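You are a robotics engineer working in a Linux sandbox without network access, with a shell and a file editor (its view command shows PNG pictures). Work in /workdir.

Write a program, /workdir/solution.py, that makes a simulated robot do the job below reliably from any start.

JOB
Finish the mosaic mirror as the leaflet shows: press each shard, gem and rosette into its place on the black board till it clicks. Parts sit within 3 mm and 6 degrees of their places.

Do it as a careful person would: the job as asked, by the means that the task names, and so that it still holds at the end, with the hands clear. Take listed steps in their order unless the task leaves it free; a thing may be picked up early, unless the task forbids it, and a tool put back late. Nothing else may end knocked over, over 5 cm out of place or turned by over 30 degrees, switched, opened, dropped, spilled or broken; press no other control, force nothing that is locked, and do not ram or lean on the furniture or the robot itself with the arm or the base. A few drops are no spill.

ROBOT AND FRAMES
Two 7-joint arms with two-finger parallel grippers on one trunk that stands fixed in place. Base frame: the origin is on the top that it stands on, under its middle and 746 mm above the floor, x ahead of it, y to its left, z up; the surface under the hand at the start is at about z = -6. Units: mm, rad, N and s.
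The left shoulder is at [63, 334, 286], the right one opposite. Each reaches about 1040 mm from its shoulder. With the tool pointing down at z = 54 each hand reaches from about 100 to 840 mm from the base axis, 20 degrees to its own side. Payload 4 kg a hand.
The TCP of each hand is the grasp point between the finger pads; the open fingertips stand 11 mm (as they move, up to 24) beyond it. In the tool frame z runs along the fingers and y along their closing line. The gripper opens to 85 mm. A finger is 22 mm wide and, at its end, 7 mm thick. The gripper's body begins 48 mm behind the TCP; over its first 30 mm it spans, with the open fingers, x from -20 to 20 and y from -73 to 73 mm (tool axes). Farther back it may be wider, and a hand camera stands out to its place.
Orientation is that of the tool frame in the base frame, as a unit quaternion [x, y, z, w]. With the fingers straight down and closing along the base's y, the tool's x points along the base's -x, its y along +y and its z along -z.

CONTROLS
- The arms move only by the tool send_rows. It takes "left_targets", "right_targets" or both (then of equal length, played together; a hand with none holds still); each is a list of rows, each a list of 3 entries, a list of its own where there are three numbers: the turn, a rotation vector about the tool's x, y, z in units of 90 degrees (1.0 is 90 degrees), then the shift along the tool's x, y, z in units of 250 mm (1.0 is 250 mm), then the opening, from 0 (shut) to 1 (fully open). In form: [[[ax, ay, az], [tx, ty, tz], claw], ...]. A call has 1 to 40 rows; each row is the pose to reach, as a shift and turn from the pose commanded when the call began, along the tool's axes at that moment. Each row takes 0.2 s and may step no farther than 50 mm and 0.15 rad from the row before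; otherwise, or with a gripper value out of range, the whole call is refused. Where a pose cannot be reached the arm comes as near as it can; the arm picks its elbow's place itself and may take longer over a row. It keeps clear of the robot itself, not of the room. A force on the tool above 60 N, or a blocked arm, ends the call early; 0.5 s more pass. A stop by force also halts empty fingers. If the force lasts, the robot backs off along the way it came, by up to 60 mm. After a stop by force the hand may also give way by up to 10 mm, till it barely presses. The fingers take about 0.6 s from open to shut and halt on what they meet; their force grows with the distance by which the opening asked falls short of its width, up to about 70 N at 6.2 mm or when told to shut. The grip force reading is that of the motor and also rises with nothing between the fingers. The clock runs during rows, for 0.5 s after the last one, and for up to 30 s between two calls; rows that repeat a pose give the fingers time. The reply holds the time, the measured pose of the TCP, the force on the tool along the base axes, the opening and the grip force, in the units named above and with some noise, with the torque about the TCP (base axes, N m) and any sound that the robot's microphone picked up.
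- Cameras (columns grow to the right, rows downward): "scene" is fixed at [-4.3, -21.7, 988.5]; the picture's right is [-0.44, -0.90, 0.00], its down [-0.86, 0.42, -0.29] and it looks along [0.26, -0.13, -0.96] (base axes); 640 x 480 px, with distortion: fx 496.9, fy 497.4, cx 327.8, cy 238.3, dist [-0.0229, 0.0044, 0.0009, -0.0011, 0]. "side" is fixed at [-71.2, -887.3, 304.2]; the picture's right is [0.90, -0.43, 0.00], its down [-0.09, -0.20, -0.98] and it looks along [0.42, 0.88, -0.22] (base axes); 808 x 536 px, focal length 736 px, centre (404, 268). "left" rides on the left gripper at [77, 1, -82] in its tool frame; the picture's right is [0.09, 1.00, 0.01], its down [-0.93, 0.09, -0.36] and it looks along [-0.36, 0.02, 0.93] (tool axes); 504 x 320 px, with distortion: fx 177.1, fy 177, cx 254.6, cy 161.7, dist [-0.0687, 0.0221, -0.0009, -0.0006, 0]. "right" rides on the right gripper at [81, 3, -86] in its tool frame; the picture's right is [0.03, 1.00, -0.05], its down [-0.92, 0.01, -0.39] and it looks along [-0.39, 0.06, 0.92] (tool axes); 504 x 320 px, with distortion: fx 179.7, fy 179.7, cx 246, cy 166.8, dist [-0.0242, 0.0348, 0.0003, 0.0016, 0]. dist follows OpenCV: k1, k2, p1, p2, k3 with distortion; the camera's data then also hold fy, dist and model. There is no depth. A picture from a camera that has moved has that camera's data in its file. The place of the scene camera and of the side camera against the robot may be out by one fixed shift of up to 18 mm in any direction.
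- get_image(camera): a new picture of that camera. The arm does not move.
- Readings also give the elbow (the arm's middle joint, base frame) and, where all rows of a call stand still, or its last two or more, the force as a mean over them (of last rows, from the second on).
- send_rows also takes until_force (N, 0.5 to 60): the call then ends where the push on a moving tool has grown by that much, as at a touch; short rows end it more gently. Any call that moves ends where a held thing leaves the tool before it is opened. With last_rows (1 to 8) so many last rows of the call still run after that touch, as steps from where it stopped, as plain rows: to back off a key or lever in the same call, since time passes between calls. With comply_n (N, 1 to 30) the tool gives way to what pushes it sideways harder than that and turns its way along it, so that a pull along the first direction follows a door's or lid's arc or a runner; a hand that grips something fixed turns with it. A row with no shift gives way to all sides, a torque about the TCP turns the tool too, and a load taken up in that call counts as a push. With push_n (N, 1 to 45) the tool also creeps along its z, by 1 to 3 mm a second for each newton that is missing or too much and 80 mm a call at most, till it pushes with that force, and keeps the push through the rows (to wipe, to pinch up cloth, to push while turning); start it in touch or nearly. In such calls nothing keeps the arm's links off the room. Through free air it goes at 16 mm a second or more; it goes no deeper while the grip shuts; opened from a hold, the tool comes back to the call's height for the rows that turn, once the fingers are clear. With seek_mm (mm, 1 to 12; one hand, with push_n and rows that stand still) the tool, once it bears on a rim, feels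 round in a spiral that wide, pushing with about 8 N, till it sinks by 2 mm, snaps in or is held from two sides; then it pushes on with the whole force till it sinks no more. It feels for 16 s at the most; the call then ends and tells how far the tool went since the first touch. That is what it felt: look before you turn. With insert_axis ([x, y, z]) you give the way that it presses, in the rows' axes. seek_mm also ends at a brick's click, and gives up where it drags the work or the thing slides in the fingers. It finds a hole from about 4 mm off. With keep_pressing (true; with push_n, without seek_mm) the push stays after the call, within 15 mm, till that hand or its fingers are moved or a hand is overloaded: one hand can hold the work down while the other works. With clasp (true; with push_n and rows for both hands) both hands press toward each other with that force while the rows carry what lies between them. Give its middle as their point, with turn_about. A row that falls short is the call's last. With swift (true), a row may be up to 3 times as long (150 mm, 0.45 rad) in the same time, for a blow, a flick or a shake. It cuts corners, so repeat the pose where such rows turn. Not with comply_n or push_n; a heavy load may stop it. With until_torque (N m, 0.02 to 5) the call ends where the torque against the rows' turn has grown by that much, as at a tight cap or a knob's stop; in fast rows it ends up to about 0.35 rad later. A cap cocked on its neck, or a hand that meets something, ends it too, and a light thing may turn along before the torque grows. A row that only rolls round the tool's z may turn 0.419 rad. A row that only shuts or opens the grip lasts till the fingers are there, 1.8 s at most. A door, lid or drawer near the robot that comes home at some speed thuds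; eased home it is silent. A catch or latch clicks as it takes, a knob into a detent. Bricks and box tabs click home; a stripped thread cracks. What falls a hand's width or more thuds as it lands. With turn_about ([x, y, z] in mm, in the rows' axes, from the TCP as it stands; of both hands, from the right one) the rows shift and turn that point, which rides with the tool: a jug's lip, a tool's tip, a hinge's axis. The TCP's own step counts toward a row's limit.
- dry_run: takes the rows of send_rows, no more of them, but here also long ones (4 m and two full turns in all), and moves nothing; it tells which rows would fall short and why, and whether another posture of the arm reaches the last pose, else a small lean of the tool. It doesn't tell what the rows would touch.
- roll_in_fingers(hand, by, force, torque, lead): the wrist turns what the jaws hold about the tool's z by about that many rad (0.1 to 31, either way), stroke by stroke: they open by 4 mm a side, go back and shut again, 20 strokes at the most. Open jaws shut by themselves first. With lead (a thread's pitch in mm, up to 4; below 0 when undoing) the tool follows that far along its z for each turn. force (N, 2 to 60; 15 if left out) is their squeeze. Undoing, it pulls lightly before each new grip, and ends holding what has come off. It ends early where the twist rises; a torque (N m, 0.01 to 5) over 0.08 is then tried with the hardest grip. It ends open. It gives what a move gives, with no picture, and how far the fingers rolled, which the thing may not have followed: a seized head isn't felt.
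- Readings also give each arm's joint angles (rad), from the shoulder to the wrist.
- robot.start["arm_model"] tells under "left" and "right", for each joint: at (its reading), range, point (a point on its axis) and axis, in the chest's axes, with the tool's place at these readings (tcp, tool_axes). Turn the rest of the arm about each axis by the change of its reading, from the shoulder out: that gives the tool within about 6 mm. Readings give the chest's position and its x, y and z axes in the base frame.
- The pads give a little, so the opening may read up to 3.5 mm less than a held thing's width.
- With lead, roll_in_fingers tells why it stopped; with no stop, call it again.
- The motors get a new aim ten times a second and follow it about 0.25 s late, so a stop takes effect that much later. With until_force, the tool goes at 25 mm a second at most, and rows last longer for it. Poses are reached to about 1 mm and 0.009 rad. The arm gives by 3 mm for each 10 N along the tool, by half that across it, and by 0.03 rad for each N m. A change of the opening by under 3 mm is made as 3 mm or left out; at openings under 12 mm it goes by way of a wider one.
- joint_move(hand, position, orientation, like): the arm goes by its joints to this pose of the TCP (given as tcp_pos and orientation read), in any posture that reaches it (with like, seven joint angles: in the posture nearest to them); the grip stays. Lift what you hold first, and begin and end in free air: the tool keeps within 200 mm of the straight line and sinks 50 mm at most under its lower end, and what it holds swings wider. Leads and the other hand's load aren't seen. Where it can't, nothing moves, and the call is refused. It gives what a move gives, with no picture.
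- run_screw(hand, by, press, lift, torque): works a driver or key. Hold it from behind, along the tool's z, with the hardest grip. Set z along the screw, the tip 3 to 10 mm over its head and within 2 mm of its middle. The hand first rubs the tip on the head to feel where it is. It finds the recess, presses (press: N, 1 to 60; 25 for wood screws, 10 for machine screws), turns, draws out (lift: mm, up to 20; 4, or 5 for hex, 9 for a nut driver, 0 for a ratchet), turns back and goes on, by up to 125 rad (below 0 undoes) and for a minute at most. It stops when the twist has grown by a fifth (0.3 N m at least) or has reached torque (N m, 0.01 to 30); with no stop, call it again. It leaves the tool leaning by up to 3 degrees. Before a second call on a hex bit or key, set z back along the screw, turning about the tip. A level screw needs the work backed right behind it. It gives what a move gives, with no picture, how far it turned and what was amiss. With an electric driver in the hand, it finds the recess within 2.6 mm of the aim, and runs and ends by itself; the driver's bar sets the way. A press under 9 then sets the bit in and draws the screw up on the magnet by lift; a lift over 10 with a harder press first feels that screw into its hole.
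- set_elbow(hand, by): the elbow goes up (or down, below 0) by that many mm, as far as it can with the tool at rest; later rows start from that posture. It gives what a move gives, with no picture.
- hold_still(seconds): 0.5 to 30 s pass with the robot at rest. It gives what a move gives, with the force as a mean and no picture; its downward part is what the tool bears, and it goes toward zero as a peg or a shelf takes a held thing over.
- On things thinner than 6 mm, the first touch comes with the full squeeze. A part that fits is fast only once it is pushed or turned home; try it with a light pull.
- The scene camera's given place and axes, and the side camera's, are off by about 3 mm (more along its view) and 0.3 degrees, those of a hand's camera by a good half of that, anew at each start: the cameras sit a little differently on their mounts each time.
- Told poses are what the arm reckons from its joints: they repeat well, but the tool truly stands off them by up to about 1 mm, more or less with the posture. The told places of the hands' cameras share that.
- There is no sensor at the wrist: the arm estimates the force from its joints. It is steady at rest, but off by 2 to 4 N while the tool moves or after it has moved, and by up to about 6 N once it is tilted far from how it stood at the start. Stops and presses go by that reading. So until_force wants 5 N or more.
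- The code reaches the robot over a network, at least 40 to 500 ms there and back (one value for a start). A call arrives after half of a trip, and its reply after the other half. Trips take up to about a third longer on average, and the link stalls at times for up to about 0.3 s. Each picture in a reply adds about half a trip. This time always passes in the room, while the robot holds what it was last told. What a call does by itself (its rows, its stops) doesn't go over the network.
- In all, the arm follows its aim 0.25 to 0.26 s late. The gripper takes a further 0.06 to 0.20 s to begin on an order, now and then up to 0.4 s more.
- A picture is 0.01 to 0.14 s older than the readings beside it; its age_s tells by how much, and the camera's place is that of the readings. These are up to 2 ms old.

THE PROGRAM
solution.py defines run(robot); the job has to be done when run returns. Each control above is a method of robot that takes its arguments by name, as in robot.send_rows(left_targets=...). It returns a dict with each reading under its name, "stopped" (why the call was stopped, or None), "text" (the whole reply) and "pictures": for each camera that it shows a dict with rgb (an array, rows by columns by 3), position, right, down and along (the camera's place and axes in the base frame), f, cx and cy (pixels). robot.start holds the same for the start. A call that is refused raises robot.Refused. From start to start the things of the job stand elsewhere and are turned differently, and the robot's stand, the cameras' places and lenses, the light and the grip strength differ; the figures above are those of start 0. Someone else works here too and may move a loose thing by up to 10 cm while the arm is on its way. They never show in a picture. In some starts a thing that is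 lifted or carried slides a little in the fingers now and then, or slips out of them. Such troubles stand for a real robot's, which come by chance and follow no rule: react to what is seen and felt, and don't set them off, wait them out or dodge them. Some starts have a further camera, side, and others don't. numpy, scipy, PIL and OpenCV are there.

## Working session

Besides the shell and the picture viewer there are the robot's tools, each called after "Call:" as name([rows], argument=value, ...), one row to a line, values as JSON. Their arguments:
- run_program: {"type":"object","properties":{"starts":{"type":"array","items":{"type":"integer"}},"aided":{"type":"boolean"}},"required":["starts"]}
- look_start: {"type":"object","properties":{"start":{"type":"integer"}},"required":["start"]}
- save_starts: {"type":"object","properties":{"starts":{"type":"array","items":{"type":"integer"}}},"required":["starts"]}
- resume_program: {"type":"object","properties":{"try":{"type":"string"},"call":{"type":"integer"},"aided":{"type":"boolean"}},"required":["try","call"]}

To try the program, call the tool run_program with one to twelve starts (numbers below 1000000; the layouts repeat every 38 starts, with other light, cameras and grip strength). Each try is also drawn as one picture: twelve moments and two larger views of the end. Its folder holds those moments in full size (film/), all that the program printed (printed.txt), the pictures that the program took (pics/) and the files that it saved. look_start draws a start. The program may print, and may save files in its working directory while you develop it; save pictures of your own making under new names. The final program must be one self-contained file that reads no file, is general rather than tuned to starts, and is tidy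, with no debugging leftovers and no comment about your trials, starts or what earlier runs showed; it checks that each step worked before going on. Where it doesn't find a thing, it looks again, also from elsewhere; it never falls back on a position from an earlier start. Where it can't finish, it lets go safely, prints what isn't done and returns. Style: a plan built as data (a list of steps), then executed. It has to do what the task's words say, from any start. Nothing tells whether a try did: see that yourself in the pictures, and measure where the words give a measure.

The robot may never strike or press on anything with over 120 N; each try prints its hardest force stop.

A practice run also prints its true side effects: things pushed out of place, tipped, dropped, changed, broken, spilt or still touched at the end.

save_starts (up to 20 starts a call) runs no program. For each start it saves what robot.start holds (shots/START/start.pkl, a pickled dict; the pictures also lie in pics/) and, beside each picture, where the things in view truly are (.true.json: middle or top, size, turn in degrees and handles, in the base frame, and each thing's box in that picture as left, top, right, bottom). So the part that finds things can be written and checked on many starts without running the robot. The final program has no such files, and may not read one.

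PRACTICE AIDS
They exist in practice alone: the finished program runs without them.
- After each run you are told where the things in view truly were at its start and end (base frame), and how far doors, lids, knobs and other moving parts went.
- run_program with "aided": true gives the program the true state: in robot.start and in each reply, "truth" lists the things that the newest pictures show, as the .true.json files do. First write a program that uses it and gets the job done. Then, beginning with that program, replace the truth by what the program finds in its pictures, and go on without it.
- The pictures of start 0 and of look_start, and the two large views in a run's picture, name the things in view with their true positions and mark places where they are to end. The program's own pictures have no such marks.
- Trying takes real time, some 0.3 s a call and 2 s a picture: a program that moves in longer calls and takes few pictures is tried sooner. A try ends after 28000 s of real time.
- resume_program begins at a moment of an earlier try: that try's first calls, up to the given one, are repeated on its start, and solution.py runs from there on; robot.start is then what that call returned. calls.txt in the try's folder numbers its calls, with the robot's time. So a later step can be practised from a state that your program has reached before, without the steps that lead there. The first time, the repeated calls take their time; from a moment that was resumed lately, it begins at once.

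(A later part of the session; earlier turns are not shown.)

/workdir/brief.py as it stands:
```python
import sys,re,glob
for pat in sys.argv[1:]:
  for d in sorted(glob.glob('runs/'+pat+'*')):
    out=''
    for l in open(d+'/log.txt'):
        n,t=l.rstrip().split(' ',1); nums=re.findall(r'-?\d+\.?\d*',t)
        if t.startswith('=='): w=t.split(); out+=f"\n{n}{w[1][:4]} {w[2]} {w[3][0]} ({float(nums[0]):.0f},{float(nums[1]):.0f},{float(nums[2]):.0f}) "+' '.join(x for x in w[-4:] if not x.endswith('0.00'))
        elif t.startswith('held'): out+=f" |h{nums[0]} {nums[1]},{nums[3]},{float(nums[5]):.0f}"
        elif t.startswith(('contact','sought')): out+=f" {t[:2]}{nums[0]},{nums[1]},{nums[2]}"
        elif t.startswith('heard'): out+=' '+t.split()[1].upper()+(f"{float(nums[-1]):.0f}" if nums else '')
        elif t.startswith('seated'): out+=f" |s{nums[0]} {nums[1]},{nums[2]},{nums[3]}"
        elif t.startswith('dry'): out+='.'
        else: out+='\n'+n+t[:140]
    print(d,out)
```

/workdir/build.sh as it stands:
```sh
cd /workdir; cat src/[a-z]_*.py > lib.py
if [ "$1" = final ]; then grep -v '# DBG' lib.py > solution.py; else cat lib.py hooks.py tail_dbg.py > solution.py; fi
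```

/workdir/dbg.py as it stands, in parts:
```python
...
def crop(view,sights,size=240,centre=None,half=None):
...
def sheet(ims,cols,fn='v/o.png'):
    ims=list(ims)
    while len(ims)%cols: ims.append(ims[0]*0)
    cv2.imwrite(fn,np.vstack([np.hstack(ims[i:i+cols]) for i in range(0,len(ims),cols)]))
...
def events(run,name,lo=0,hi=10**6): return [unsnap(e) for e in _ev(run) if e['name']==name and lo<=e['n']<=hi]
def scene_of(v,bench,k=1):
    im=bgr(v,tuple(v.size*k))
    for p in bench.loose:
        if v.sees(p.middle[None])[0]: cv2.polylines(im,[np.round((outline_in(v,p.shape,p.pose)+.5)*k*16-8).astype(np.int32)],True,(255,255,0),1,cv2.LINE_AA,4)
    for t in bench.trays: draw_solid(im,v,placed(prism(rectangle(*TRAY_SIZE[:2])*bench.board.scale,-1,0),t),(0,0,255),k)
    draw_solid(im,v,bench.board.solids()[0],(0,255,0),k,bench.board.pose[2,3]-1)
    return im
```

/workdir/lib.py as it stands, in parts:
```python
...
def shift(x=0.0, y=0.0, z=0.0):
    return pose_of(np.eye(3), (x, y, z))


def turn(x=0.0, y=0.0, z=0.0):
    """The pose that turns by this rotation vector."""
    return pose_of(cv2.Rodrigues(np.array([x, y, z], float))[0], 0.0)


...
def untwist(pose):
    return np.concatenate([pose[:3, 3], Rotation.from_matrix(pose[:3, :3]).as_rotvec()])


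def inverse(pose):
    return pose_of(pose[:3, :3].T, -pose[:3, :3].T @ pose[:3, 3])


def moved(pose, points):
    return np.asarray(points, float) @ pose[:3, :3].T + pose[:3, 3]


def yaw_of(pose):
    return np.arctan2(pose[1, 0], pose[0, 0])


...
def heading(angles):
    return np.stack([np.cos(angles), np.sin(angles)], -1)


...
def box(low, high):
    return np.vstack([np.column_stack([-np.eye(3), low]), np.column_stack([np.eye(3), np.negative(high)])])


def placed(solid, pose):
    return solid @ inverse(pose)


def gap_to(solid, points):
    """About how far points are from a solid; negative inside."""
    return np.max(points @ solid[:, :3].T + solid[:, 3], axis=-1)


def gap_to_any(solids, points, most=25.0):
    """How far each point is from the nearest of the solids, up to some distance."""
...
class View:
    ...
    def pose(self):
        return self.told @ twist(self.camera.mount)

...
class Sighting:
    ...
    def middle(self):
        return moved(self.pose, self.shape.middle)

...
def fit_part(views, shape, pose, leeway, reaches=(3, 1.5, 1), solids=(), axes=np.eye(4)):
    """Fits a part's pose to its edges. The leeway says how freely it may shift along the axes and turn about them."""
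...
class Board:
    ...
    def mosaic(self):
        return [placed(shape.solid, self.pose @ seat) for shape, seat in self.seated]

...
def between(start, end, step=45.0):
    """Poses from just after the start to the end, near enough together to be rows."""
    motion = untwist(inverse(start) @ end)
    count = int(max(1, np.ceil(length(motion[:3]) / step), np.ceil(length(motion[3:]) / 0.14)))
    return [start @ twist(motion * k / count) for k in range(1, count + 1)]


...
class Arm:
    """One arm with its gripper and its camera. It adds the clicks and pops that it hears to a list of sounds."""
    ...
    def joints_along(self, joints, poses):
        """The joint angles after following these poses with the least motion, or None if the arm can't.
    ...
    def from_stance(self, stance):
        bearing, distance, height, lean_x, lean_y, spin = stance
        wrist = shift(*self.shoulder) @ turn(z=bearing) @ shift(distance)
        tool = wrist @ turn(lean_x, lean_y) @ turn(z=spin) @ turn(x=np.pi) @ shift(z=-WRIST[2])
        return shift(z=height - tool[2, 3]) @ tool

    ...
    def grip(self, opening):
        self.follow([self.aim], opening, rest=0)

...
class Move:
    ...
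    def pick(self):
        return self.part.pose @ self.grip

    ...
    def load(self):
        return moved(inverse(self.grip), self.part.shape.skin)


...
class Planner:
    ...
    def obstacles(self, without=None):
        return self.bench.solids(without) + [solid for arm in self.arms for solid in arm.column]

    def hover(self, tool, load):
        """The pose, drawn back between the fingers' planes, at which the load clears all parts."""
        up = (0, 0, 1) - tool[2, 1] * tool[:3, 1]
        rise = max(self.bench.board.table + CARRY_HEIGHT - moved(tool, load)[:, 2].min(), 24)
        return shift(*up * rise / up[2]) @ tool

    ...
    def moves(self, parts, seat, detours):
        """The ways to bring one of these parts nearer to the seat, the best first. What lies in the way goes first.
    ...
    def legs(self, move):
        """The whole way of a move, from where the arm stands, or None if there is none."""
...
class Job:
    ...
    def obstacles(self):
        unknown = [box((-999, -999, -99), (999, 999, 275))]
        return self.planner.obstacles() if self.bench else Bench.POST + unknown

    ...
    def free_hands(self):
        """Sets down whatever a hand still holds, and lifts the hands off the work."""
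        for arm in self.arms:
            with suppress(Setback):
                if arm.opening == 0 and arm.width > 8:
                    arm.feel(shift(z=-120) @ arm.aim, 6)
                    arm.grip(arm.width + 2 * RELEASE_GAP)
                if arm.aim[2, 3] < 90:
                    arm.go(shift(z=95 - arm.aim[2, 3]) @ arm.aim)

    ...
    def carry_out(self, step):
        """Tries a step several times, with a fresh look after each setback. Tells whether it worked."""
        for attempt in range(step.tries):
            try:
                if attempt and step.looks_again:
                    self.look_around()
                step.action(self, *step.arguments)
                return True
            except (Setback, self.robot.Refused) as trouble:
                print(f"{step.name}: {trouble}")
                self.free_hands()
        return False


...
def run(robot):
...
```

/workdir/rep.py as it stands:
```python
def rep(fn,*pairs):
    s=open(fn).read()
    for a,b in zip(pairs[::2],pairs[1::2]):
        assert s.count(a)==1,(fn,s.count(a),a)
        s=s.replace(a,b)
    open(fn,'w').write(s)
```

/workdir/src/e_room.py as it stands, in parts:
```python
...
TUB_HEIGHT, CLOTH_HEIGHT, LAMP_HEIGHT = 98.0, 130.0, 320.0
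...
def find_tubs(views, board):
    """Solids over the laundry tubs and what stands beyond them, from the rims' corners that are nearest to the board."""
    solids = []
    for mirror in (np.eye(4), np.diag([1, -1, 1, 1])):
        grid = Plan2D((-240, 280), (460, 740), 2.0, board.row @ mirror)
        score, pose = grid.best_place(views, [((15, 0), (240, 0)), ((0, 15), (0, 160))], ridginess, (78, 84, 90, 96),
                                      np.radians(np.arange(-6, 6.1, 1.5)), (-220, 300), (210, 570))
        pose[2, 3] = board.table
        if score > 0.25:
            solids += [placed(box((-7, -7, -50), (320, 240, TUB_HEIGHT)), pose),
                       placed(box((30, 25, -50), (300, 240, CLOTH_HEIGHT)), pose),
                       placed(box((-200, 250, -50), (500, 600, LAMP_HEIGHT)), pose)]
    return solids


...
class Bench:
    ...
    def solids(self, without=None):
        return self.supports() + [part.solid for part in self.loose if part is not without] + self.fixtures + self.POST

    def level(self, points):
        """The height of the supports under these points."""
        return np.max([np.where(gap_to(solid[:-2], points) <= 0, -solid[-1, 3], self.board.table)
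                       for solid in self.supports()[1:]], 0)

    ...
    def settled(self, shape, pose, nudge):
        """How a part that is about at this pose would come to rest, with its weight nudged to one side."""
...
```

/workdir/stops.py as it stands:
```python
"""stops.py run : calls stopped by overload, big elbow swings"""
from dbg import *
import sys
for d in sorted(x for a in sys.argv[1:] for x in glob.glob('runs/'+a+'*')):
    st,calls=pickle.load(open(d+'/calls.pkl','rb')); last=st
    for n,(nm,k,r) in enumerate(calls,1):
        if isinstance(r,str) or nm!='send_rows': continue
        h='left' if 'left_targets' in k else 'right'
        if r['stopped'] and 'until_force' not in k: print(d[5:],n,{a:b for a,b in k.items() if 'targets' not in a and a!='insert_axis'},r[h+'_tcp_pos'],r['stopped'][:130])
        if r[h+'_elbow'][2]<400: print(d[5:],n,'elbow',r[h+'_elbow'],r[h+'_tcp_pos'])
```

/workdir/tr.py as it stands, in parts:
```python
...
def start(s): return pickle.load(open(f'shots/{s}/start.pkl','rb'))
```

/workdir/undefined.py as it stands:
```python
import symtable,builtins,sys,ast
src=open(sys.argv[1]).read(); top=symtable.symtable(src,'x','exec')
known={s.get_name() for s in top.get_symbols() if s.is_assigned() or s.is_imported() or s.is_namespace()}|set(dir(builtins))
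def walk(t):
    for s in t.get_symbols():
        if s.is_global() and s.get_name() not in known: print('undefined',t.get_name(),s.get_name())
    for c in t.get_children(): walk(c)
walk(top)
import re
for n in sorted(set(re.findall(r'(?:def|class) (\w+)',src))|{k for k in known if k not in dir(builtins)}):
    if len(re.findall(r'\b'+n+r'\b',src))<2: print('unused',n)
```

```bash
cd /workdir && nproc && python - <<'EOF'
from rep import rep
rep('src/e_room.py','''    """Solids over the laundry tubs and what stands beyond them, from the rims' corners that are nearest to the board."""''',
'''    """Solids over the laundry tubs, the table's ends and what stands beyond, from the rims' corners nearest to the board."""''',
'''                       placed(box((-200, 250, -50), (500, 600, LAMP_HEIGHT)), pose)]''',
'''                       placed(box((-400, 180, -50), (500, 600, 4)), pose),
                       placed(box((-200, 250, -50), (500, 600, LAMP_HEIGHT)), pose)]''')
EOF
sh build.sh
cat > t33.py <<'EOF'
import os; os.environ['OMP_NUM_THREADS']=os.environ['OPENBLAS_NUM_THREADS']='1'
from dbg import *; from tr import *
import sys,time,multiprocessing
def one(a):
    s,seed,amp=a; rng=np.random.default_rng(seed*100+s)
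    st=start(s); B=pickle.load(open('benches.pkl','rb'))[s]; t0=time.time(); B.__dict__.setdefault('sockets',[])
    class R: start=st
    arms=[Arm(R,h,[]) for h in('left','right')]
    def park(a): a.aim=a.from_stance([a.outward*.7,262,450,0,0,0]); a.joints=a.joints_along(np.array([-.7,-.12,0,1.51,0,1.75,0]),[a.aim])
    for a in arms: park(a)
    W=shift(*rng.uniform(-12,12,2))@turn(z=rng.uniform(-.03,.03))
    B.board.pose=W@B.board.pose; B.trays=[W@t for t in B.trays]; B.fixtures=[placed(f,W) for f in B.fixtures]
    for p in B.loose: p.pose=W@p.pose
    pl=Planner(B,arms); o=[]
    for k,i in [(k,0) for k in 'teal pink yellow blue red green purple orange gem'.split()]+[('gem',1)]+[('rosette',i) for i in range(4)]:
        sh=B.shapes[k]
        for p in [p for p in B.loose if p.shape is sh and not sh.pin and amp][:1]:
            for _ in range(30):
                P=shift(*p.pose[:2,3]+heading(rng.uniform(0,7))*rng.uniform(20,amp),0)@turn(z=yaw_of(p.pose)+rng.uniform(-.6,.6))
                lv=B.level(moved(P,sh.skin)); P[2,3]=lv.max()
                if np.ptp(lv)<1 and gap_to_any(pl.obstacles(p)[1:],moved(P,sh.skin)+(0,0,3)).min()>2 and P[0,3]>40 and gap_to(B.board.solids()[0][:-2],moved(P,sh.skin)).min()>0: p.pose=P; break
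        for att in range(6):
            parts=[p for p in B.loose if p.shape is sh]
            if not parts: break
            m=None; t1=time.time()
            for n,mv in enumerate(pl.moves(parts,B.board.pose@sh.seats[i],att)):
                L=pl.legs(mv)
                if L:
                    L=L[0]+L[1]+between(mv.place,pl.hover(mv.place,mv.load)); q=mv.arm.joints_along(mv.arm.joints,L)
                    if q is not None: m=mv; break
            if m is None or att==5:
                o.append(f'!!{"NONE" if m is None else "LOOP"} {k} {parts[0].middle.round()}'); pickle.dump((B,k,i),open(f'v/none_{s}_{seed}_{k}.pkl','wb')); B.loose.remove(parts[0]); break
            for a in arms:
                if a is not m.arm: park(a)
            m.arm.aim,m.arm.joints=L[-1],q
            lean=np.arccos(-m.grip[2,2])
            if m.action!='fit' or lean>.6 or n>10: o.append(f'{k[:3]}:{m.action}/{m.arm.side[0]} l{lean:.1f}'+('S' if abs(m.pick[2,1])>.2 and m.action=='drag' else '')+(f' n{n}' if n else '')+f' c{m.cost:.0f}')
            if m.action=='fit': B.loose.remove(m.part); B.board.seated.append((sh,sh.seats[i])); break
            m.part.pose=B.settled(m.part.shape,m.goal,np.zeros(2))
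    return f'{s} {time.time()-t0:.0f}s '+'; '.join(o)
if __name__=='__main__':
    seed,amp=int(sys.argv[1]),int(sys.argv[2])
    with multiprocessing.Pool(os.cpu_count() if os.cpu_count()<5 else 4) as P:
        for r in P.imap(one,[(s,seed,amp) for s in (map(int,sys.argv[3:]) if sys.argv[3:] else range(38))]): print(r,flush=True)
EOF
timeout 560 python t33.py 1 100
```

```text
2
0 8s yel:drag/r l0.0 n2 c6; red:drag/r l0.0 c6; ora:drag/l l0.4 c9; ora:lay/r l0.4 c13
1 6s yel:drag/r l0.4 c7; pur:drag/l l0.0 c6; ora:drag/l l0.4 c7
2 3s ora:drag/l l0.3 c7
3 5s pin:drag/l l0.0 c6; yel:drag/r l0.0 c7
4 2s 
5 4s gem:drag/r l0.0 c6
6 6s pin:drag/l l0.0 c6; blu:drag/r l0.0 c6; ora:drag/l l0.4 n3 c9
7 4s tea:drag/l l0.3 c8
8 3s 
9 2s 
10 3s ora:drag/l l0.4 c7
11 3s red:drag/r l0.4 n1 c8
12 5s red:drag/r l0.3 c9; gre:drag/l l0.0 c6
13 2s 
14 3s tea:drag/l l0.4 c9
15 5s tea:drag/r l0.0 c6; red:drag/r l0.4 c7; gem:drag/l l0.0 c7
16 5s red:drag/r l0.4 c8; pur:drag/r l0.0 c6
17 3s gem:drag/l l0.0 c6
18 2s 
19 4s gre:drag/r l0.0 c7; ora:lay/r l0.8 c11
20 3s 
21 8s red:drag/r l0.7 c10; red:drag/r l0.7 n35 c14; gem:drag/r l0.4 n4 c7
22 4s red:drag/r l0.5 c9; gre:drag/r l0.0 c6
23 2s 
24 5s red:drag/r l0.0 c6; gre:drag/l l0.0 c6
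25 6s red:drag/r l0.0 c6; ros:fit/l l0.4 n12 c4
26 5s tea:drag/l l0.5 c8; yel:drag/l l0.0 c7
27 3s 
28 2s 
29 5s tea:drag/r l0.0 c7; gre:drag/r l0.3 c7; gem:drag/r l0.0 c6
30 3s 
31 3s gre:drag/r l0.0 c7
32 3s tea:drag/l l0.4 c8
33 4s 
34 4s tea:drag/r l0.0 c7; pur:drag/l l0.0 c6
35 3s gem:drag/r l0.0 c6
36 2s 
37 7s tea:drag/l l0.0 c6; pin:drag/l l0.3 c7; red:lay/l l0.6 n3 c10
```

```bash
cd /workdir && python - <<'EOF'
from rep import rep
rep('src/h_job.py','''            except (Setback, self.robot.Refused) as trouble:
                print(f"{step.name}: {trouble}")
''','''            except Exception as trouble:
                print(f"{step.name}: {trouble}")
                isinstance(trouble, Setback) or print("TRACE", "back", __import__("traceback").format_exc())  # DBG
''','''            with suppress(Setback):
                if arm.opening == 0''','''            with suppress(Setback, self.robot.Refused):
                if arm.opening == 0''','''            with suppress(Setback):
                arm.park(''','''            with suppress(Setback, self.robot.Refused):
                arm.park(''')
EOF
sh build.sh; python undefined.py lib.py; (for s in 2 3 4; do timeout 500 python t33.py $s 100; done; for s in 5 6 7; do timeout 500 python t33.py $s 0; done) > v/t33.txt 2>&1 &
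sleep 1; echo ok
```

```text
ok
```

Call:
run_program(starts=[56,41,75,46,48,50])

```text
start 56: the program ran to its end; ended at 726 s after 456 calls; force stops 0; side effects: none; picture: runs/018_start56/film.png
truly, at the start (base frame, mm): black mirror board middle [309.0, -22.0, 8.0], turned -88.0 degrees; blue shard middle [368.0, -190.0, 18.0], turned 56.0 degrees; yellow shard middle [141.0, 218.0, 6.0], turned 18.0 degrees; pink shard middle [304.0, 301.0, 18.0], turned -76.0 degrees; teal shard middle [243.0, -371.0, 18.0], turned -119.0 degrees; orange shard middle [198.0, -246.0, 18.0], turned -8.0 degrees; purple shard middle [326.0, 223.0, 18.0], turned -44.0 degrees; green shard middle [327.0, -364.0, 18.0], turned 74.0 degrees; red shard middle [181.0, 394.0, 6.0], turned -39.0 degrees; white gem middle [422.0, 246.0, 18.0], turned -46.0 degrees; white gem middle [398.0, -287.0, 18.0], turned 147.0 degrees; gold rosette middle [406.0, 328.0, 13.0], turned -158.0 degrees; gold rosette middle [423.0, -217.0, 13.0], turned -8.0 degrees; gold rosette middle [415.0, 186.0, 13.0], turned -179.0 degrees; gold rosette middle [433.0, -359.0, 13.0], turned -27.0 degrees; blue shorts middle [419.0, 508.0, 36.0], its own corners (two of the hem, then the upper outer ends) [[427.0, 554.0, 4.0], [298.0, 537.0, 4.0], [306.0, 432.0, 8.0], [456.0, 417.0, 5.0]], the middle of its top edge [345.0, 483.0, 4.0], 18% lying open
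truly, at the end (base frame, mm): black mirror board middle [310.0, -22.0, 8.0], turned -88.0 degrees; blue shard middle [351.0, -68.0, 20.0], turned -88.0 degrees; yellow shard middle [367.0, -18.0, 20.0], turned -88.0 degrees; pink shard middle [343.0, 33.0, 20.0], turned -88.0 degrees; teal shard middle [297.0, 45.0, 20.0], turned -88.0 degrees; orange shard middle [245.0, 28.0, 20.0], turned -88.0 degrees; purple shard middle [232.0, -22.0, 20.0], turned -88.0 degrees; green shard middle [248.0, -71.0, 20.0], turned -88.0 degrees; red shard middle [304.0, -90.0, 20.0], turned -89.0 degrees; white gem middle [295.0, 92.0, 20.0], turned -88.0 degrees; white gem middle [304.0, -138.0, 20.0], turned 92.0 degrees; gold rosette middle [225.0, 90.0, 15.0], turned -146.0 degrees; gold rosette middle [374.0, -135.0, 15.0], turned 1.0 degrees; gold rosette middle [365.0, 95.0, 15.0], turned -175.0 degrees; gold rosette middle [234.0, -140.0, 15.0], turned -52.0 degrees; blue shorts middle [419.0, 508.0, 36.0], its own corners (two of the hem, then the upper outer ends) [[427.0, 554.0, 4.0], [298.0, 537.0, 4.0], [306.0, 432.0, 8.0], [456.0, 417.0, 5.0]], the middle of its top edge [345.0, 483.0, 4.0], 18% lying open
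[179] press in the red shard: the right arm finds no way
[456] The mosaic mirror is finished.

start 41: the program ran to its end; ended at 598 s after 434 calls; force stops 0; side effects: none; picture: runs/018_start41/film.png
truly, at the start (base frame, mm): black mirror board middle [347.0, -131.0, 9.0], turned -94.0 degrees; blue shard middle [374.0, -306.0, 21.0], turned 124.0 degrees; yellow shard middle [284.0, 213.0, 20.0], turned 18.0 degrees; pink shard middle [392.0, 185.0, 20.0], turned -55.0 degrees; teal shard middle [217.0, -454.0, 20.0], turned -91.0 degrees; orange shard middle [142.0, -428.0, 7.0], turned -50.0 degrees; purple shard middle [401.0, 53.0, 20.0], turned -170.0 degrees; green shard middle [366.0, -466.0, 20.0], turned 1.0 degrees; red shard middle [283.0, 80.0, 20.0], turned 78.0 degrees; white gem middle [489.0, 112.0, 20.0], turned -137.0 degrees; white gem middle [436.0, -435.0, 20.0], turned -115.0 degrees; gold rosette middle [487.0, 215.0, 15.0], turned 168.0 degrees; gold rosette middle [448.0, -334.0, 15.0], turned 49.0 degrees; gold rosette middle [476.0, 56.0, 15.0], turned 160.0 degrees; gold rosette middle [437.0, -494.0, 15.0], turned -35.0 degrees; mirror leaflet middle [630.0, -168.0, 132.0], turned -92.0 degrees
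truly, at the end (base frame, mm): black mirror board middle [348.0, -132.0, 9.0], turned -94.0 degrees; blue shard middle [387.0, -188.0, 22.0], turned -94.0 degrees; yellow shard middle [411.0, -135.0, 22.0], turned -94.0 degrees; pink shard middle [391.0, -75.0, 22.0], turned -94.0 degrees; teal shard middle [342.0, -55.0, 22.0], turned -94.0 degrees; orange shard middle [281.0, -67.0, 22.0], turned -94.0 degrees; purple shard middle [261.0, -121.0, 22.0], turned -94.0 degrees; green shard middle [272.0, -178.0, 22.0], turned -94.0 degrees; red shard middle [332.0, -206.0, 22.0], turned -95.0 degrees; white gem middle [346.0, -3.0, 22.0], turned -94.0 degrees; white gem middle [326.0, -259.0, 22.0], turned -94.0 degrees; gold rosette middle [267.0, 4.0, 17.0], turned -158.0 degrees; gold rosette middle [404.0, -265.0, 17.0], turned 56.0 degrees; gold rosette middle [424.0, -9.0, 17.0], turned 150.0 degrees; gold rosette middle [248.0, -253.0, 17.0], turned -95.0 degrees
[434] The mosaic mirror is finished.

start 75: the program ran to its end; ended at 819 s after 514 calls; force stops 0; side effects: none; picture: runs/018_start75/film.png
truly, at the start (base frame, mm): black mirror board middle [309.0, 15.0, 0.0], turned -98.0 degrees; blue shard middle [342.0, -206.0, 10.0], turned 90.0 degrees; yellow shard middle [172.0, 222.0, 6.0], turned -109.0 degrees; pink shard middle [271.0, -313.0, 10.0], turned -37.0 degrees; teal shard middle [387.0, 359.0, 10.0], turned 69.0 degrees; orange shard middle [447.0, 204.0, 10.0], turned -52.0 degrees; purple shard middle [309.0, 258.0, 10.0], turned 50.0 degrees; green shard middle [314.0, 331.0, 10.0], turned 122.0 degrees; red shard middle [172.0, 388.0, 6.0], turned 99.0 degrees; white gem middle [478.0, 303.0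, 5.0], turned 51.0 degrees; white gem middle [219.0, 312.0, 10.0], turned 112.0 degrees; gold rosette middle [192.0, -322.0, 6.0], turned 142.0 degrees; gold rosette middle [221.0, 228.0, 6.0], turned -71.0 degrees; gold rosette middle [209.0, -176.0, 6.0], turned 22.0 degrees; gold rosette middle [229.0, 374.0, 6.0], turned 105.0 degrees; blue shorts middle [467.0, 531.0, 29.0], its own corners (two of the hem, then the upper outer ends) [[480.0, 576.0, -4.0], [350.0, 575.0, -4.0], [345.0, 470.0, 0.0], [492.0, 437.0, -2.0]], the middle of its top edge [390.0, 516.0, -4.0], 18% lying open
truly, at the end (base frame, mm): black mirror board middle [310.0, 13.0, 0.0], turned -98.0 degrees; blue shard middle [344.0, -40.0, 12.0], turned -98.0 degrees; yellow shard middle [369.0, 7.0, 12.0], turned -98.0 degrees; pink shard middle [354.0, 63.0, 12.0], turned -98.0 degrees; teal shard middle [309.0, 84.0, 12.0], turned -98.0 degrees; orange shard middle [253.0, 76.0, 12.0], turned -98.0 degrees; purple shard middle [232.0, 28.0, 12.0], turned -98.0 degrees; green shard middle [239.0, -25.0, 12.0], turned -99.0 degrees; red shard middle [292.0, -54.0, 12.0], turned -98.0 degrees; white gem middle [283.0, -102.0, 12.0], turned -98.0 degrees; white gem middle [316.0, 132.0, 12.0], turned 82.0 degrees; gold rosette middle [212.0, -92.0, 8.0], turned 172.0 degrees; gold rosette middle [388.0, 122.0, 8.0], turned -70.0 degrees; gold rosette middle [355.0, -112.0, 8.0], turned 21.0 degrees; gold rosette middle [245.0, 142.0, 8.0], turned 102.0 degrees; purple t-shirt middle [398.0, -517.0, 30.0], its own corners (two of the hem, then the upper outer ends) [[407.0, -437.0, -3.0], [421.0, -514.0, -4.0], [299.0, -529.0, -4.0], [474.0, -461.0, -2.0]], the middle of its top edge [340.0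, -603.0, -4.0], 17% lying open
[170] press in the blue shard: the left arm did not get there: stopped in row 22 (left hand): the held thing left the tool; the commanded pose is now the me
[514] The mosaic mirror is finished.

start 46: the program ran to its end; ended at 785 s after 466 calls; force stops 0; side effects: none; picture: runs/018_start46/film.png
truly, at the start (base frame, mm): black mirror board middle [346.0, 62.0, 8.0], turned -84.0 degrees; blue shard middle [351.0, 269.0, 19.0], turned -31.0 degrees; yellow shard middle [244.0, -167.0, 19.0], turned -101.0 degrees; pink shard middle [296.0, 393.0, 19.0], turned 151.0 degrees; teal shard middle [304.0, -268.0, 19.0], turned -179.0 degrees; orange shard middle [254.0, 265.0, 19.0], turned 178.0 degrees; purple shard middle [493.0, -192.0, 19.0], turned 156.0 degrees; green shard middle [417.0, -256.0, 19.0], turned -32.0 degrees; red shard middle [186.0, 365.0, 19.0], turned -44.0 degrees; white gem middle [471.0, 364.0, 19.0], turned 37.0 degrees; white gem middle [380.0, -160.0, 19.0], turned 15.0 degrees; gold rosette middle [425.0, 423.0, 14.0], turned 8.0 degrees; gold rosette middle [478.0, -122.0, 14.0], turned 108.0 degrees; gold rosette middle [440.0, 268.0, 14.0], turned -84.0 degrees; gold rosette middle [494.0, -277.0, 14.0], turned -79.0 degrees; second shard tray middle [383.0, -210.0, 4.0], turned -84.0 degrees
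truly, at the end (base frame, mm): black mirror board middle [347.0, 63.0, 8.0], turned -85.0 degrees; blue shard middle [395.0, 16.0, 21.0], turned -85.0 degrees; yellow shard middle [409.0, 71.0, 21.0], turned -85.0 degrees; pink shard middle [380.0, 125.0, 21.0], turned -84.0 degrees; teal shard middle [329.0, 135.0, 21.0], turned -85.0 degrees; orange shard middle [273.0, 114.0, 21.0], turned -85.0 degrees; purple shard middle [262.0, 59.0, 21.0], turned -85.0 degrees; green shard middle [283.0, 6.0, 21.0], turned -85.0 degrees; red shard middle [345.0, -11.0, 21.0], turned -85.0 degrees; white gem middle [324.0, 187.0, 21.0], turned 96.0 degrees; white gem middle [348.0, -63.0, 21.0], turned 95.0 degrees; gold rosette middle [247.0, 180.0, 16.0], turned 34.0 degrees; gold rosette middle [424.0, -56.0, 16.0], turned 125.0 degrees; gold rosette middle [400.0, 194.0, 16.0], turned -114.0 degrees; gold rosette middle [271.0, -70.0, 16.0], turned -112.0 degrees
[72] press in the teal shard: the teal part is not where it was
[466] The mosaic mirror is finished.

start 48: the program ran to its end; ended at 605 s after 414 calls; force stops 0; side effects: none; picture: runs/018_start48/film.png
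truly, at the start (base frame, mm): black mirror board middle [266.0, -55.0, 5.0], turned -93.0 degrees; blue shard middle [218.0, -410.0, 15.0], turned 86.0 degrees; yellow shard middle [210.0, 162.0, 12.0], turned 39.0 degrees; pink shard middle [388.0, 247.0, 15.0], turned -92.0 degrees; teal shard middle [332.0, -298.0, 15.0], turned -90.0 degrees; orange shard middle [198.0, -264.0, 15.0], turned 170.0 degrees; purple shard middle [356.0, 150.0, 15.0], turned -103.0 degrees; green shard middle [310.0, -405.0, 15.0], turned 113.0 degrees; red shard middle [222.0, 301.0, 12.0], turned -98.0 degrees; white gem middle [481.0, 198.0, 15.0], turned 142.0 degrees; white gem middle [463.0, -343.0, 4.0], turned 106.0 degrees; gold rosette middle [460.0, 265.0, 11.0], turned -123.0 degrees; gold rosette middle [402.0, -282.0, 11.0], turned -104.0 degrees; gold rosette middle [447.0, 126.0, 11.0], turned -81.0 degrees; gold rosette middle [398.0, -422.0, 11.0], turned 32.0 degrees; mirror leaflet middle [613.0, -22.0, 129.0], turned -91.0 degrees
truly, at the end (base frame, mm): black mirror board middle [265.0, -56.0, 5.0], turned -93.0 degrees; blue shard middle [301.0, -104.0, 17.0], turned -93.0 degrees; yellow shard middle [321.0, -57.0, 17.0], turned -93.0 degrees; pink shard middle [302.0, -5.0, 17.0], turned -93.0 degrees; teal shard middle [258.0, 11.0, 17.0], turned -94.0 degrees; orange shard middle [206.0, -1.0, 17.0], turned -93.0 degrees; purple shard middle [189.0, -48.0, 17.0], turned -93.0 degrees; green shard middle [201.0, -98.0, 17.0], turned -93.0 degrees; red shard middle [253.0, -121.0, 17.0], turned -93.0 degrees; white gem middle [261.0, 57.0, 17.0], turned 87.0 degrees; white gem middle [249.0, -167.0, 17.0], turned 87.0 degrees; gold rosette middle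 [192.0, 61.0, 13.0], turned -127.0 degrees; gold rosette middle [318.0, -171.0, 13.0], turned -95.0 degrees; gold rosette middle [329.0, 54.0, 13.0], turned -90.0 degrees; gold rosette middle [181.0, -164.0, 13.0], turned 10.0 degrees
[414] The mosaic mirror is finished.

start 50: the program ran to its end; ended at 793 s after 451 calls; force stops 0; side effects: none; picture: runs/018_start50/film.png
truly, at the start (base frame, mm): black mirror board middle [326.0, -67.0, 1.0], turned -96.0 degrees; blue shard middle [363.0, -248.0, 13.0], turned 163.0 degrees; yellow shard middle [273.0, 141.0, 12.0], turned 140.0 degrees; pink shard middle [322.0, -384.0, 12.0], turned -178.0 degrees; teal shard middle [218.0, -372.0, 12.0], turned 7.0 degrees; orange shard middle [181.0, -255.0, 12.0], turned 69.0 degrees; purple shard middle [391.0, 116.0, 12.0], turned -82.0 degrees; green shard middle [363.0, 274.0, 12.0], turned 110.0 degrees; red shard middle [187.0, 292.0, -1.0], turned 144.0 degrees; white gem middle [447.0, 205.0, 12.0], turned 95.0 degrees; white gem middle [416.0, -344.0, 12.0], turned -80.0 degrees; gold rosette middle [477.0, 273.0, 7.0], turned 97.0 degrees; gold rosette middle [421.0, -272.0, 7.0], turned -25.0 degrees; gold rosette middle [461.0, 115.0, 7.0], turned -165.0 degrees; gold rosette middle [405.0, -430.0, 7.0], turned -59.0 degrees; first shard tray middle [363.0, 206.0, -2.0], turned -96.0 degrees
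truly, at the end (base frame, mm): black mirror board middle [329.0, -68.0, 1.0], turned -96.0 degrees; blue shard middle [368.0, -125.0, 15.0], turned -96.0 degrees; yellow shard middle [393.0, -72.0, 15.0], turned -96.0 degrees; pink shard middle [374.0, -12.0, 15.0], turned -96.0 degrees; teal shard middle [325.0, 9.0, 15.0], turned -96.0 degrees; orange shard middle [265.0, -1.0, 15.0], turned -96.0 degrees; purple shard middle [243.0, -55.0, 15.0], turned -95.0 degrees; green shard middle [253.0, -112.0, 15.0], turned -96.0 degrees; red shard middle [312.0, -142.0, 15.0], turned -96.0 degrees; white gem middle [331.0, 61.0, 15.0], turned 84.0 degrees; white gem middle [305.0, -194.0, 15.0], turned -96.0 degrees; gold rosette middle [253.0, 69.0, 10.0], turned 116.0 degrees; gold rosette middle [383.0, -202.0, 10.0], turned -34.0 degrees; gold rosette middle [409.0, 53.0, 10.0], turned -157.0 degrees; gold rosette middle [227.0, -186.0, 10.0], turned -69.0 degrees
[99] press in the pink shard: the pink part is not where it was
[451] The mosaic mirror is finished.
```

```bash
cd /workdir && cat > odd.py <<'EOF'
import subprocess,sys,re
out=subprocess.run(['python','brief.py',*sys.argv[1:]],capture_output=True,text=True).stdout
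for l in out.split('\n'):
    if 'finished' in l or 'cpu' in l: continue
    ok=False
    m=re.fullmatch(r'\[\d+\]\w+ fit \w \(.*?\) s([\d.]+) .*?c[\d.]+ \|h([\d.]+) ([-\d.]+),([-\d.]+),(-?\d+)( SNAP-?\d+)? co([-\d.]+),([-\d.]+),([-\d.]+)( SNAP-?\d+)? \|s([\d.]+) ([-\d.]+),([-\d.]+),([-\d.]+?)\.*',l)
    if m:
        g=m.groups(); f=lambda i: abs(float(g[i].rstrip('.') or 0))
        ok=f(0)>.58 and f(1)>.38 and f(2)<2 and f(3)<3 and f(4)<4 and (g[5] or g[9]) and f(8)<3.6 and f(10)>.42 and max(f(11),f(12))<2 and f(13)<2.5 and not (g[9] and int(g[9][5:])>52)
    if not ok: print(l[:230])
EOF
python odd.py 018; python stops.py 018; grep -c . v/t33.txt; grep '!!\|Error' v/t33.txt
```

```text
runs/018_start41 
[246]oran lay r (148,-427,7) s0.58 lean0.57 c9.4
[266]oran fit l (170,-82,7) s0.74 c0.9 |h0.58 0.1,-3.,0 co-0.,-0.1,-0.7 SNAP18 |s0.76 1.4,1.1,0.2
runs/018_start46 
[72]press in the teal shard: the teal part is not where it was
[137]pink drag l (299,395,19) s0.97 c6.8
[174]yell fit l (245,-167,19) s0.86 c0.8 |h0.63 0.2,-0.,-0 co0.8,0.1,2.2 SNAP38 |s0.59 3.,0.1,0.6
runs/018_start48 
[121]yell fit r (210,166,11) s0.83 tilt0.22 c1.9 |h0.59 -0.1,-3.1,-0 co1.,0.1,-1.8 SNAP23 |s0.62 -0.2,-0.1,-1.2
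[192]gree drag r (313,-408,15) s0.87 c6.6
[251]oran fit l (195,-270,15) s0.70 c0.8 |h0.62 -0.1,0.,0 SNAP-4 co0.2,0.7,0.9 |s0.67 -2.,1.1,-0.1
runs/018_start50 
[99]press in the pink shard: the pink part is not where it was
runs/018_start56 
[173]red drag r (183,392,6) s0.78 lean0.40 c11.6
[179]press in the red shard: the right arm finds no way...
runs/018_start75 
[73]teal drag l (388,359,10) s0.88 c5.9
[163]blue fit l (342,-207,10) s0.76 c0.9
[170]press in the blue shard: the left arm did not get there: stopped in row 22 (left hand): the held thing left the tool; the commanded pose is 
[208]blue fit r (348,-88,14) s0.87 c0.7 |h0.59 -0.2,-0.,-0 co-0.5,-0.1,4.8 SNAP39 |s0.83 0.5,0.3,-0.5
[235]red lay l (172,388,5) s0.56 tilt0.20 lean0.76 c9.8
[332]oran fit r (451,197,10) s0.73 c0.7 |h0.63 -0.,-2.1,-0 co0.2,0.2,0.5 SNAP40 |s0.69 -2.9,1.2,0.2
[356]oran press r (259,72,16) s0.69 c0.0 |s0.55 1.8,-0.1,2.1
[397]gem fit l (480,298,4) s0.92 tilt0.30 c2.6 |h0.52 2.3,0.,0 co0.3,-0.3,2.7 SNAP39 |s0.75 -0.2,0.,-0.1

018_start48 149 elbow [230.1, -37.9, 399.0] [220.4, -408.6, 39.5]
018_start48 150 elbow [230.1, -37.9, 399.0] [220.3, -408.5, 39.3]
018_start50 140 elbow [265.1, -20.2, 399.1] [266.5, -329.1, 33.2]
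018_start75 170 {} [345.0, -66.6, 61.5] stopped in row 22 (left hand): the held thing left the tool; the commanded pose is now the measured one
228
33 7s pin:drag/r l0.0 c6; red:drag/r l0.3 c10; !!NONE red [183. 248.   7.]
```

```bash
cd /workdir && python brief.py 018_start56 | sed -n 6,9p | cut -c1-200; ls v/none*; cat > t34.py <<'EOF'
from dbg import *
import sys
ims=[]
for a in sys.argv[1:]:
    run,n=a.split(':'); n=int(n)
    e=events(run,'track_board',n)[1]; B=e['after'][0]['bench']; v=e['args'][1][0]
    kind=events(run,'moves',0,n)[-1]['args'][1][0].shape.kind; sh=B.shapes[kind]; place=B.board.pose@sh.seats[0]
    seen=fit_part([v], sh, place, (2, 2, 0.05, 1e-3, 1e-3, 0.02), solids=B.board.mosaic())
    print(e['n'],kind,seen.score,untwist(inverse(place)@seen.pose),B.board.pose[:2,3]-e['args'][0]['bench'].board.pose[:2,3])
    ims+=[crop(v,[seen],400),crop(v,[Sighting(sh,place)],400),cv2.resize(scene_of(v,B,2),(400,400))]
sheet(ims,3)
EOF
python t34.py 018_start75:332 018_start46:174
```

```text
[173]red drag r (183,392,6) s0.78 lean0.40 c11.6
[179]press in the red shard: the right arm finds no way...
[218]red fit l (137,437,6) s0.69 lean0.57 c11.1 |h0.71 1.5,0.,0 co-0.1,0.6,1.7 SNAP38 |s0.94 0.6,1.,0.
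[245]gree fit r (327,-368,18) s0.87 c1.4 |h0.63 -0.4,-0.,-0 co-0.1,0.2,2.1 SNAP28 |s0.91 0.8,0.1,-0.1
v/none_33_6_red.pkl
348 orange 0.6872553706743676 [-2.88  1.19  0.    0.    0.    0.  ] [ 0.34 -0.51]
190 yellow 0.5903934196597983 [ 2.95  0.1   0.   -0.    0.    0.01] [-0.09  0.12]
```

View /workdir/v/o.png

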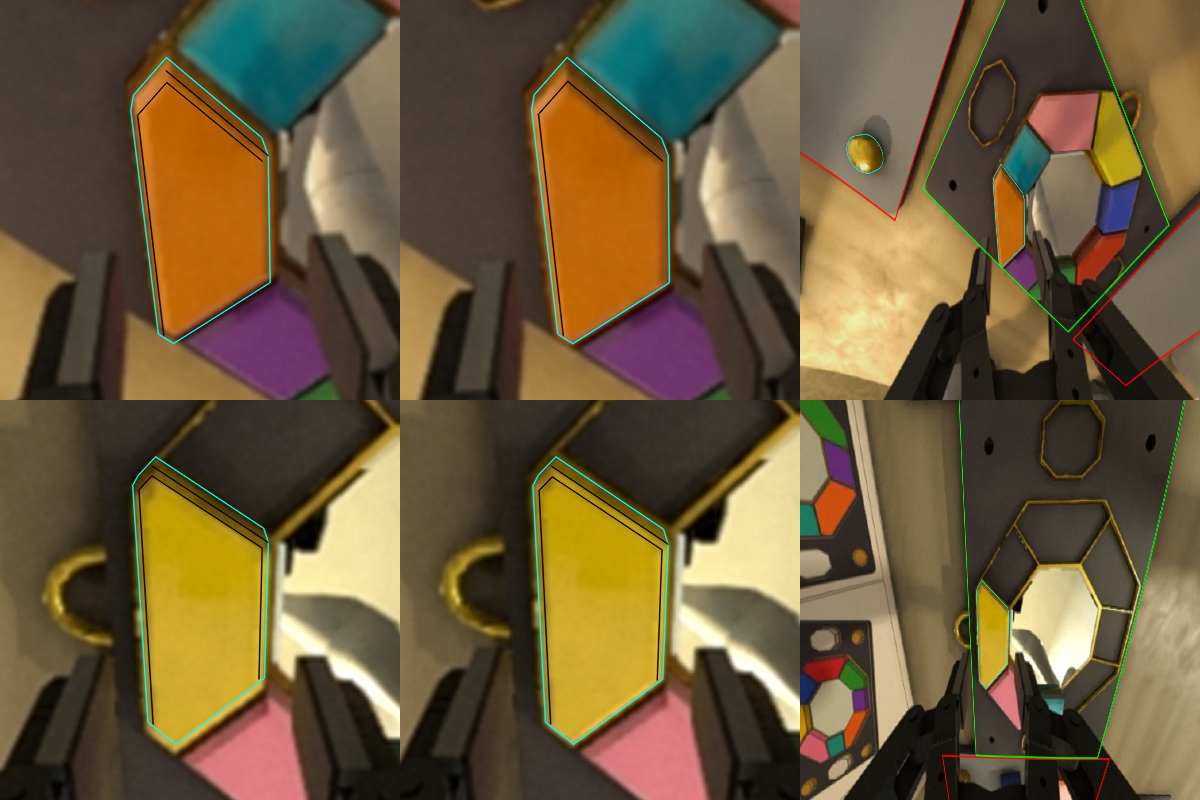

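```bash
cd /workdir && cat src/c_parts.py
```

```text
# ---------------------------------------------------------------- the parts in pictures

SPOKES = heading(np.arange(32) * np.pi / 16)


@dataclass(eq=False)
class Sighting:
    shape: Shape
    pose: np.ndarray
    score: float = 0.0
    pressed: bool = False

    @property
    def middle(self):
        return moved(self.pose, self.shape.middle)

    @property
    def toppled(self):
        return self.shape.kind == "rosette" and tilt_of(self.pose) > 0.3

    @property
    def solid(self):
        return placed(self.shape.solid, self.pose)

    def is_over(self, points):
        return any(length((point - self.middle)[:2]) < 6 for point in points)


def best_of(sightings):
    return max(sightings, key=lambda sighting: sighting.score)


def outline_in(view, shape, pose):
    return cv2.convexHull(view.project(moved(pose, shape.vertices)).astype(np.float32))[:, 0]


def ring_colour(view, hull, *sizes):
    """The usual colour along larger or smaller copies of an outline."""
    pixels = along_lines(sides(hull), 3.0)[0]
    rings = pixels.mean(0) + np.array(sizes)[:, None, None] * (pixels - pixels.mean(0))
    return np.median(view.colours(rings), (0, 1))


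def contour(view, shape, pose, spacing):
    """Points of a part that form its outline in a view, and the outline's directions. A toppled rosette shows its pin."""
    def outline(vertices, covers=()):
        hull = cv2.convexHull(view.project(moved(pose, vertices)).astype(np.float32), returnPoints=False)[:, 0]
        lines = np.array(along_lines(sides(vertices[hull]), spacing))
        return lines[:, ~hidden_by(covers, moved(inverse(pose), view.eye), lines[0], -0.3)]

    if not Sighting(shape, pose).toppled:
        return outline(shape.vertices)
    return np.hstack([outline(shape.vertices, [shape.pin_solid]), outline(shape.pin_vertices, [shape.solid])])


def edge_marks(view, shape, pose, reach, solids=(), creases=True):
    """Where the view shows the edges of a part that is about at this pose."""
    centre = moved(pose, shape.middle)
    if moved(inverse(view.pose), centre)[2] < 30:
        return Marks()
    zoom = view.pixels_per_mm(centre)
    spacing = max(2.0, 2.0 / zoom)
    points, directions = contour(view, shape, pose, spacing)
    outer = np.ones(len(points), bool)
    lines = shape.creases(moved(inverse(pose), view.eye)) if creases and zoom > 0.8 else []
    if lines:
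        more = along_lines(lines, spacing, 1.5)
        points, directions = np.vstack([points, more[0]]), np.vstack([directions, more[1]])
        outer = np.arange(len(points)) < len(outer)
    seen = view.sees(moved(pose, points), solids)
    if not seen.any():
        return Marks()
    points, directions, outer = points[seen], directions[seen] @ pose[:3, :3].T, outer[seen]
    world = moved(pose, points)
    offsets = np.arange(-2 * reach - 2.5, 2 * reach + 2.6, 0.5)
    colours, gradients = view.profiles(world, directions, offsets)
    step, mean = colours[:, :-2] - colours[:, 2:], cv2.blur(colours, (15, 1))[:, 1:-1]
    own = ring_colour(view, outline_in(view, shape, pose), 0.25, 0.6)
    if shape.kind == "gem":
        inward = step.sum(-1) > 0
    else:
        tint = chroma(colours)
        inward = np.sum((tint[:, :-2] - tint[:, 2:]) * (chroma(own) - tint[:, -2:-1]), -1) > 0
    strength = contrast(step, mean) * np.where(inward | ~outer[:, None], 1.0, 0.4)
    found, strength = peak_offsets(strength, offsets[1:-1], reach)
    broadside = length(np.cross(directions, unit(world - view.eye)))
    weights = np.clip((strength - 0.012) / 0.04, 0, 1) * np.where(outer, 1.0, 0.5) * broadside
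    return Marks(points, gradients, np.sum(gradients * world, 1) + found, weights)


def fit_part(views, shape, pose, leeway, reaches=(3, 1.5, 1), solids=(), axes=np.eye(4)):
    """Fits a part's pose to its edges. The leeway says how freely it may shift along the axes and turn about them."""
    frame = pose_of(axes[:3, :3], moved(pose, shape.middle))
    stiffness, motion, local = 1 / np.square(leeway), np.zeros(6), inverse(frame) @ pose
    for reach in reaches:
        marks = Marks.joined(edge_marks(view, shape, pose, reach, solids, reach < 2) for view in views)
        for _ in range(3):
            misses, slopes = marks.misses(pose), marks.slopes(pose, frame @ shift(*motion[:3]))
            weights = marks.weights / (1 + (misses / (0.5 * reach)) ** 2)
            normal = slopes.T @ (slopes * weights[:, None]) + np.diag(stiffness)
            motion -= np.linalg.solve(normal, slopes.T @ (misses * weights) + stiffness * motion)
            pose = frame @ twist(motion) @ local
    return Sighting(shape, pose, outline_score(views, shape, pose, solids))


def outline_score(views, shape, pose, solids=()):
    """From 0 to about 1: how much of the part's outline the views show at this pose."""
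    shown, count = 0.0, 0
    for view in views:
        marks = edge_marks(view, shape, pose, 1.2, solids, False)
        misses = marks.misses(pose)
        weighted = marks.gradients * (marks.weights / (1 + misses ** 2))[:, None]
        misses -= marks.gradients @ np.linalg.solve(weighted.T @ marks.gradients + 2 * np.eye(3), weighted.T @ misses)
        shown, count = shown + np.sum(marks.weights * np.exp(-0.5 * (misses / 0.7) ** 2)), count + len(misses)
    return shown / max(0.85 * count, 15)


def petal_angle(views, rosette):
    """The angle from a rosette's x axis to its nearest petal."""
    marks = Marks.joined(edge_marks(view, rosette.shape, rosette.pose, 1.2) for view in views)
    outward = np.sum(marks.gradients @ rosette.pose[:3, :2] * unit(marks.points[:, :2]), 1)
    bulges = -marks.weights * outward * np.clip(marks.misses(rosette.pose), -1.2, 1.2)
    return np.angle(np.sum(bulges * np.exp(1j * PETALS * np.arctan2(marks.points[:, 1], marks.points[:, 0])))) / PETALS


def colour_miss(kind, view, hull):
    """How unlike this kind of part the colour inside an outline is: about 1 where it can hardly be."""
    colour = ring_colour(view, hull, 0.25, 0.6)
    tint = chroma(colour / view.camera.grey)
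    strength = length(tint)
    if kind == "gem":
        lighter = (colour.min() + 5) / (ring_colour(view, hull, 1.4).min() + 5)
        return (strength / 0.11) ** 2 + (max(1.45 - lighter, 0) / 0.3) ** 2
    hue = wrapped(np.arctan2(tint[1], tint[0]) - np.radians(HUES[kind]))
    pale, deep = (0.08, 0.2) if kind == "pink" else (0.15, 1.0)
    return (hue / 0.85) ** 2 + (max(pale - strength, 0) / (0.75 * pale)) ** 2 + (max(strength - deep, 0) / 0.15) ** 2


def blobs(view, z, solids):
    """The outlines of patches that stand out by their colour, and could be parts at about this height."""
    rgb = cv2.GaussianBlur(view.rgb, (0, 0), 0.7) / view.camera.grey.astype(np.float32)
    tint, light = chroma(rgb), rgb.mean(-1) / np.median(rgb)
    channels = [(np.log(rgb.min(-1) + 10), 0.1), (np.log(rgb.max(-1) + 10), 0.12)]
    for direction in heading(np.radians([0, 35, 70, 130, 190, 240, 300])).astype(np.float32):
        channels += [(tint @ direction, 0.04), (tint @ direction * light, 0.07)]
    found = {}
    for channel, step in channels:
        for level in np.arange(np.percentile(channel[::4, ::4], 15), channel.max(), step):
            for border in cv2.findContours((channel > level).astype(np.uint8), cv2.RETR_LIST, cv2.CHAIN_APPROX_SIMPLE)[0]:
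                area = -cv2.contourArea(border, oriented=True)
                if area > 35 and area > 0.8 * cv2.contourArea(hull := cv2.convexHull(border)):
                    found[tuple(np.array(cv2.boundingRect(hull)) // 2)] = hull[:, 0].astype(float), area
    rated = []
    for hull, area in found.values():
        place = view.on_level((hull.min(0) + hull.max(0)) / 2, z)[0]
        if (250 < area / view.pixels_per_mm(place) ** 2 < 6500 and -50 < place[0] < 760 and abs(place[1]) < 760
                and view.sees(place[None], solids, margin=-6)[0]):
            pixels, directions = along_lines(sides(hull), 2.0)
            inside, outside = view.colours(pixels + np.array([-1.0, 2.0])[:, None, None] * directions[:, ::-1] * (1, -1))
            rated.append((np.percentile(contrast(inside - outside, (inside + outside) / 2), [15, 40]).mean(), hull, place))
    kept = []
    for rating, hull, place in sorted(rated, key=lambda entry: -entry[0]):
        extent = (hull @ SPOKES.T).max(0)
        if rating > 0.04 and all(np.abs(extent - other).max() > 2 + 4 * view.pixels_per_mm(place) for _, other in kept):
            kept.append((hull, extent))
    return [hull for hull, _ in kept]


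def matches(view, hull, shape, rest):
    """The poses, turned about the vertical from a rest pose, whose outlines are like the hull, with their misses."""
    extent = (hull @ SPOKES.T).max(0) + 0.5
    middle = moved(rest, shape.middle)
    place = view.on_level(extent @ SPOKES / 16, middle[2])[0]
    upright = abs(rest[2, 2]) > 0.99
    yaws = np.arange(0, 2 * np.pi / (len(shape.symmetries) if upright else 1) - 0.01, np.pi / 30)
    poses = np.array([shift(*place) @ turn(z=yaw) @ shift(*-middle) @ rest for yaw in yaws])
    corners = view.project(shape.vertices @ poses[:, :3, :3].transpose(0, 2, 1) + poses[:, None, :3, 3])
    misses = extent - (corners @ SPOKES.T).max(1)
    slides = misses @ SPOKES / 16
    misses = np.sqrt(np.mean((misses - slides @ SPOKES.T) ** 2, 1)) / (view.pixels_per_mm(place) + 0.3)
    best = np.flatnonzero((misses <= np.roll(misses, 1)) & (misses <= np.roll(misses, -1)) & (misses < 2.4))
    return [(misses[k], shift(*view.on_level(view.project(place) + slides[k], place[2])[0] - place) @ poses[k]) for k in best]


def fit_held(view, shape, expected, tool):
    """Finds a part between the pads. The more freely it must have slid there, the better its edges have to show it."""
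    frame = pose_of(level_axes(tool)[:3, :3], moved(expected, shape.middle))

    def tried(x, z, pitch, give, doubt):
        start = frame @ shift(x, 0, z) @ turn(y=pitch) @ inverse(frame) @ expected
        pose = fit_part([view], shape, start, (give[0], 0.3, give[1], 1e-4, give[2], 0.003), (3, 2, 1.5), axes=frame).pose
        outline, marks = (edge_marks(view, shape, pose, 1.5, creases=creases) for creases in (False, True))
        outer = np.arange(len(marks.values)) < len(outline.values)
        shown = marks.weights * np.where(outer, 1, 2) * np.exp(-0.5 * (marks.misses(pose) / 0.9) ** 2)
        endwise = np.abs(unit(marks.gradients @ frame[:3, :2])[:, 0]) > 0.4
        ahead = moved(inverse(frame) @ expected, marks.points)[:, 0] > 0
        groups = [outer & endwise & ahead, outer & endwise & ~ahead, outer & ~endwise] + [~outer] * (not shape.pin)
        slide = untwist(inverse(frame) @ pose @ inverse(expected) @ frame)
        doubt += 0.004 * length(slide[:3]) + 0.02 * max(slide[2], 0) + 0.2 * abs(slide[4])
        return Sighting(shape, pose, np.mean([shown[group].sum() / max(group.sum(), 3) for group in groups]) - doubt)

    options = [tried(0, 0, 0, (0.2, 0.03, 1e-4), 0.0)]
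    options += [tried(0, z, 0, (0.2, 2, 1e-4), 0.03) for z in (-2, -5, -8)]
    options += [tried(x, 0, 0, (2, 0.03, 1e-4), 0.06) for x in range(-18, 19, 4)]
    if not shape.pin:
        options += [tried(x, z, pitch, (2, 1, 0.01), 0.14)
                    for x, z, pitch in itertools.product((-6, 0, 6), (-5, 0), (-0.4, -0.2, 0, 0.2, 0.4))]
    return best_of(options)
```

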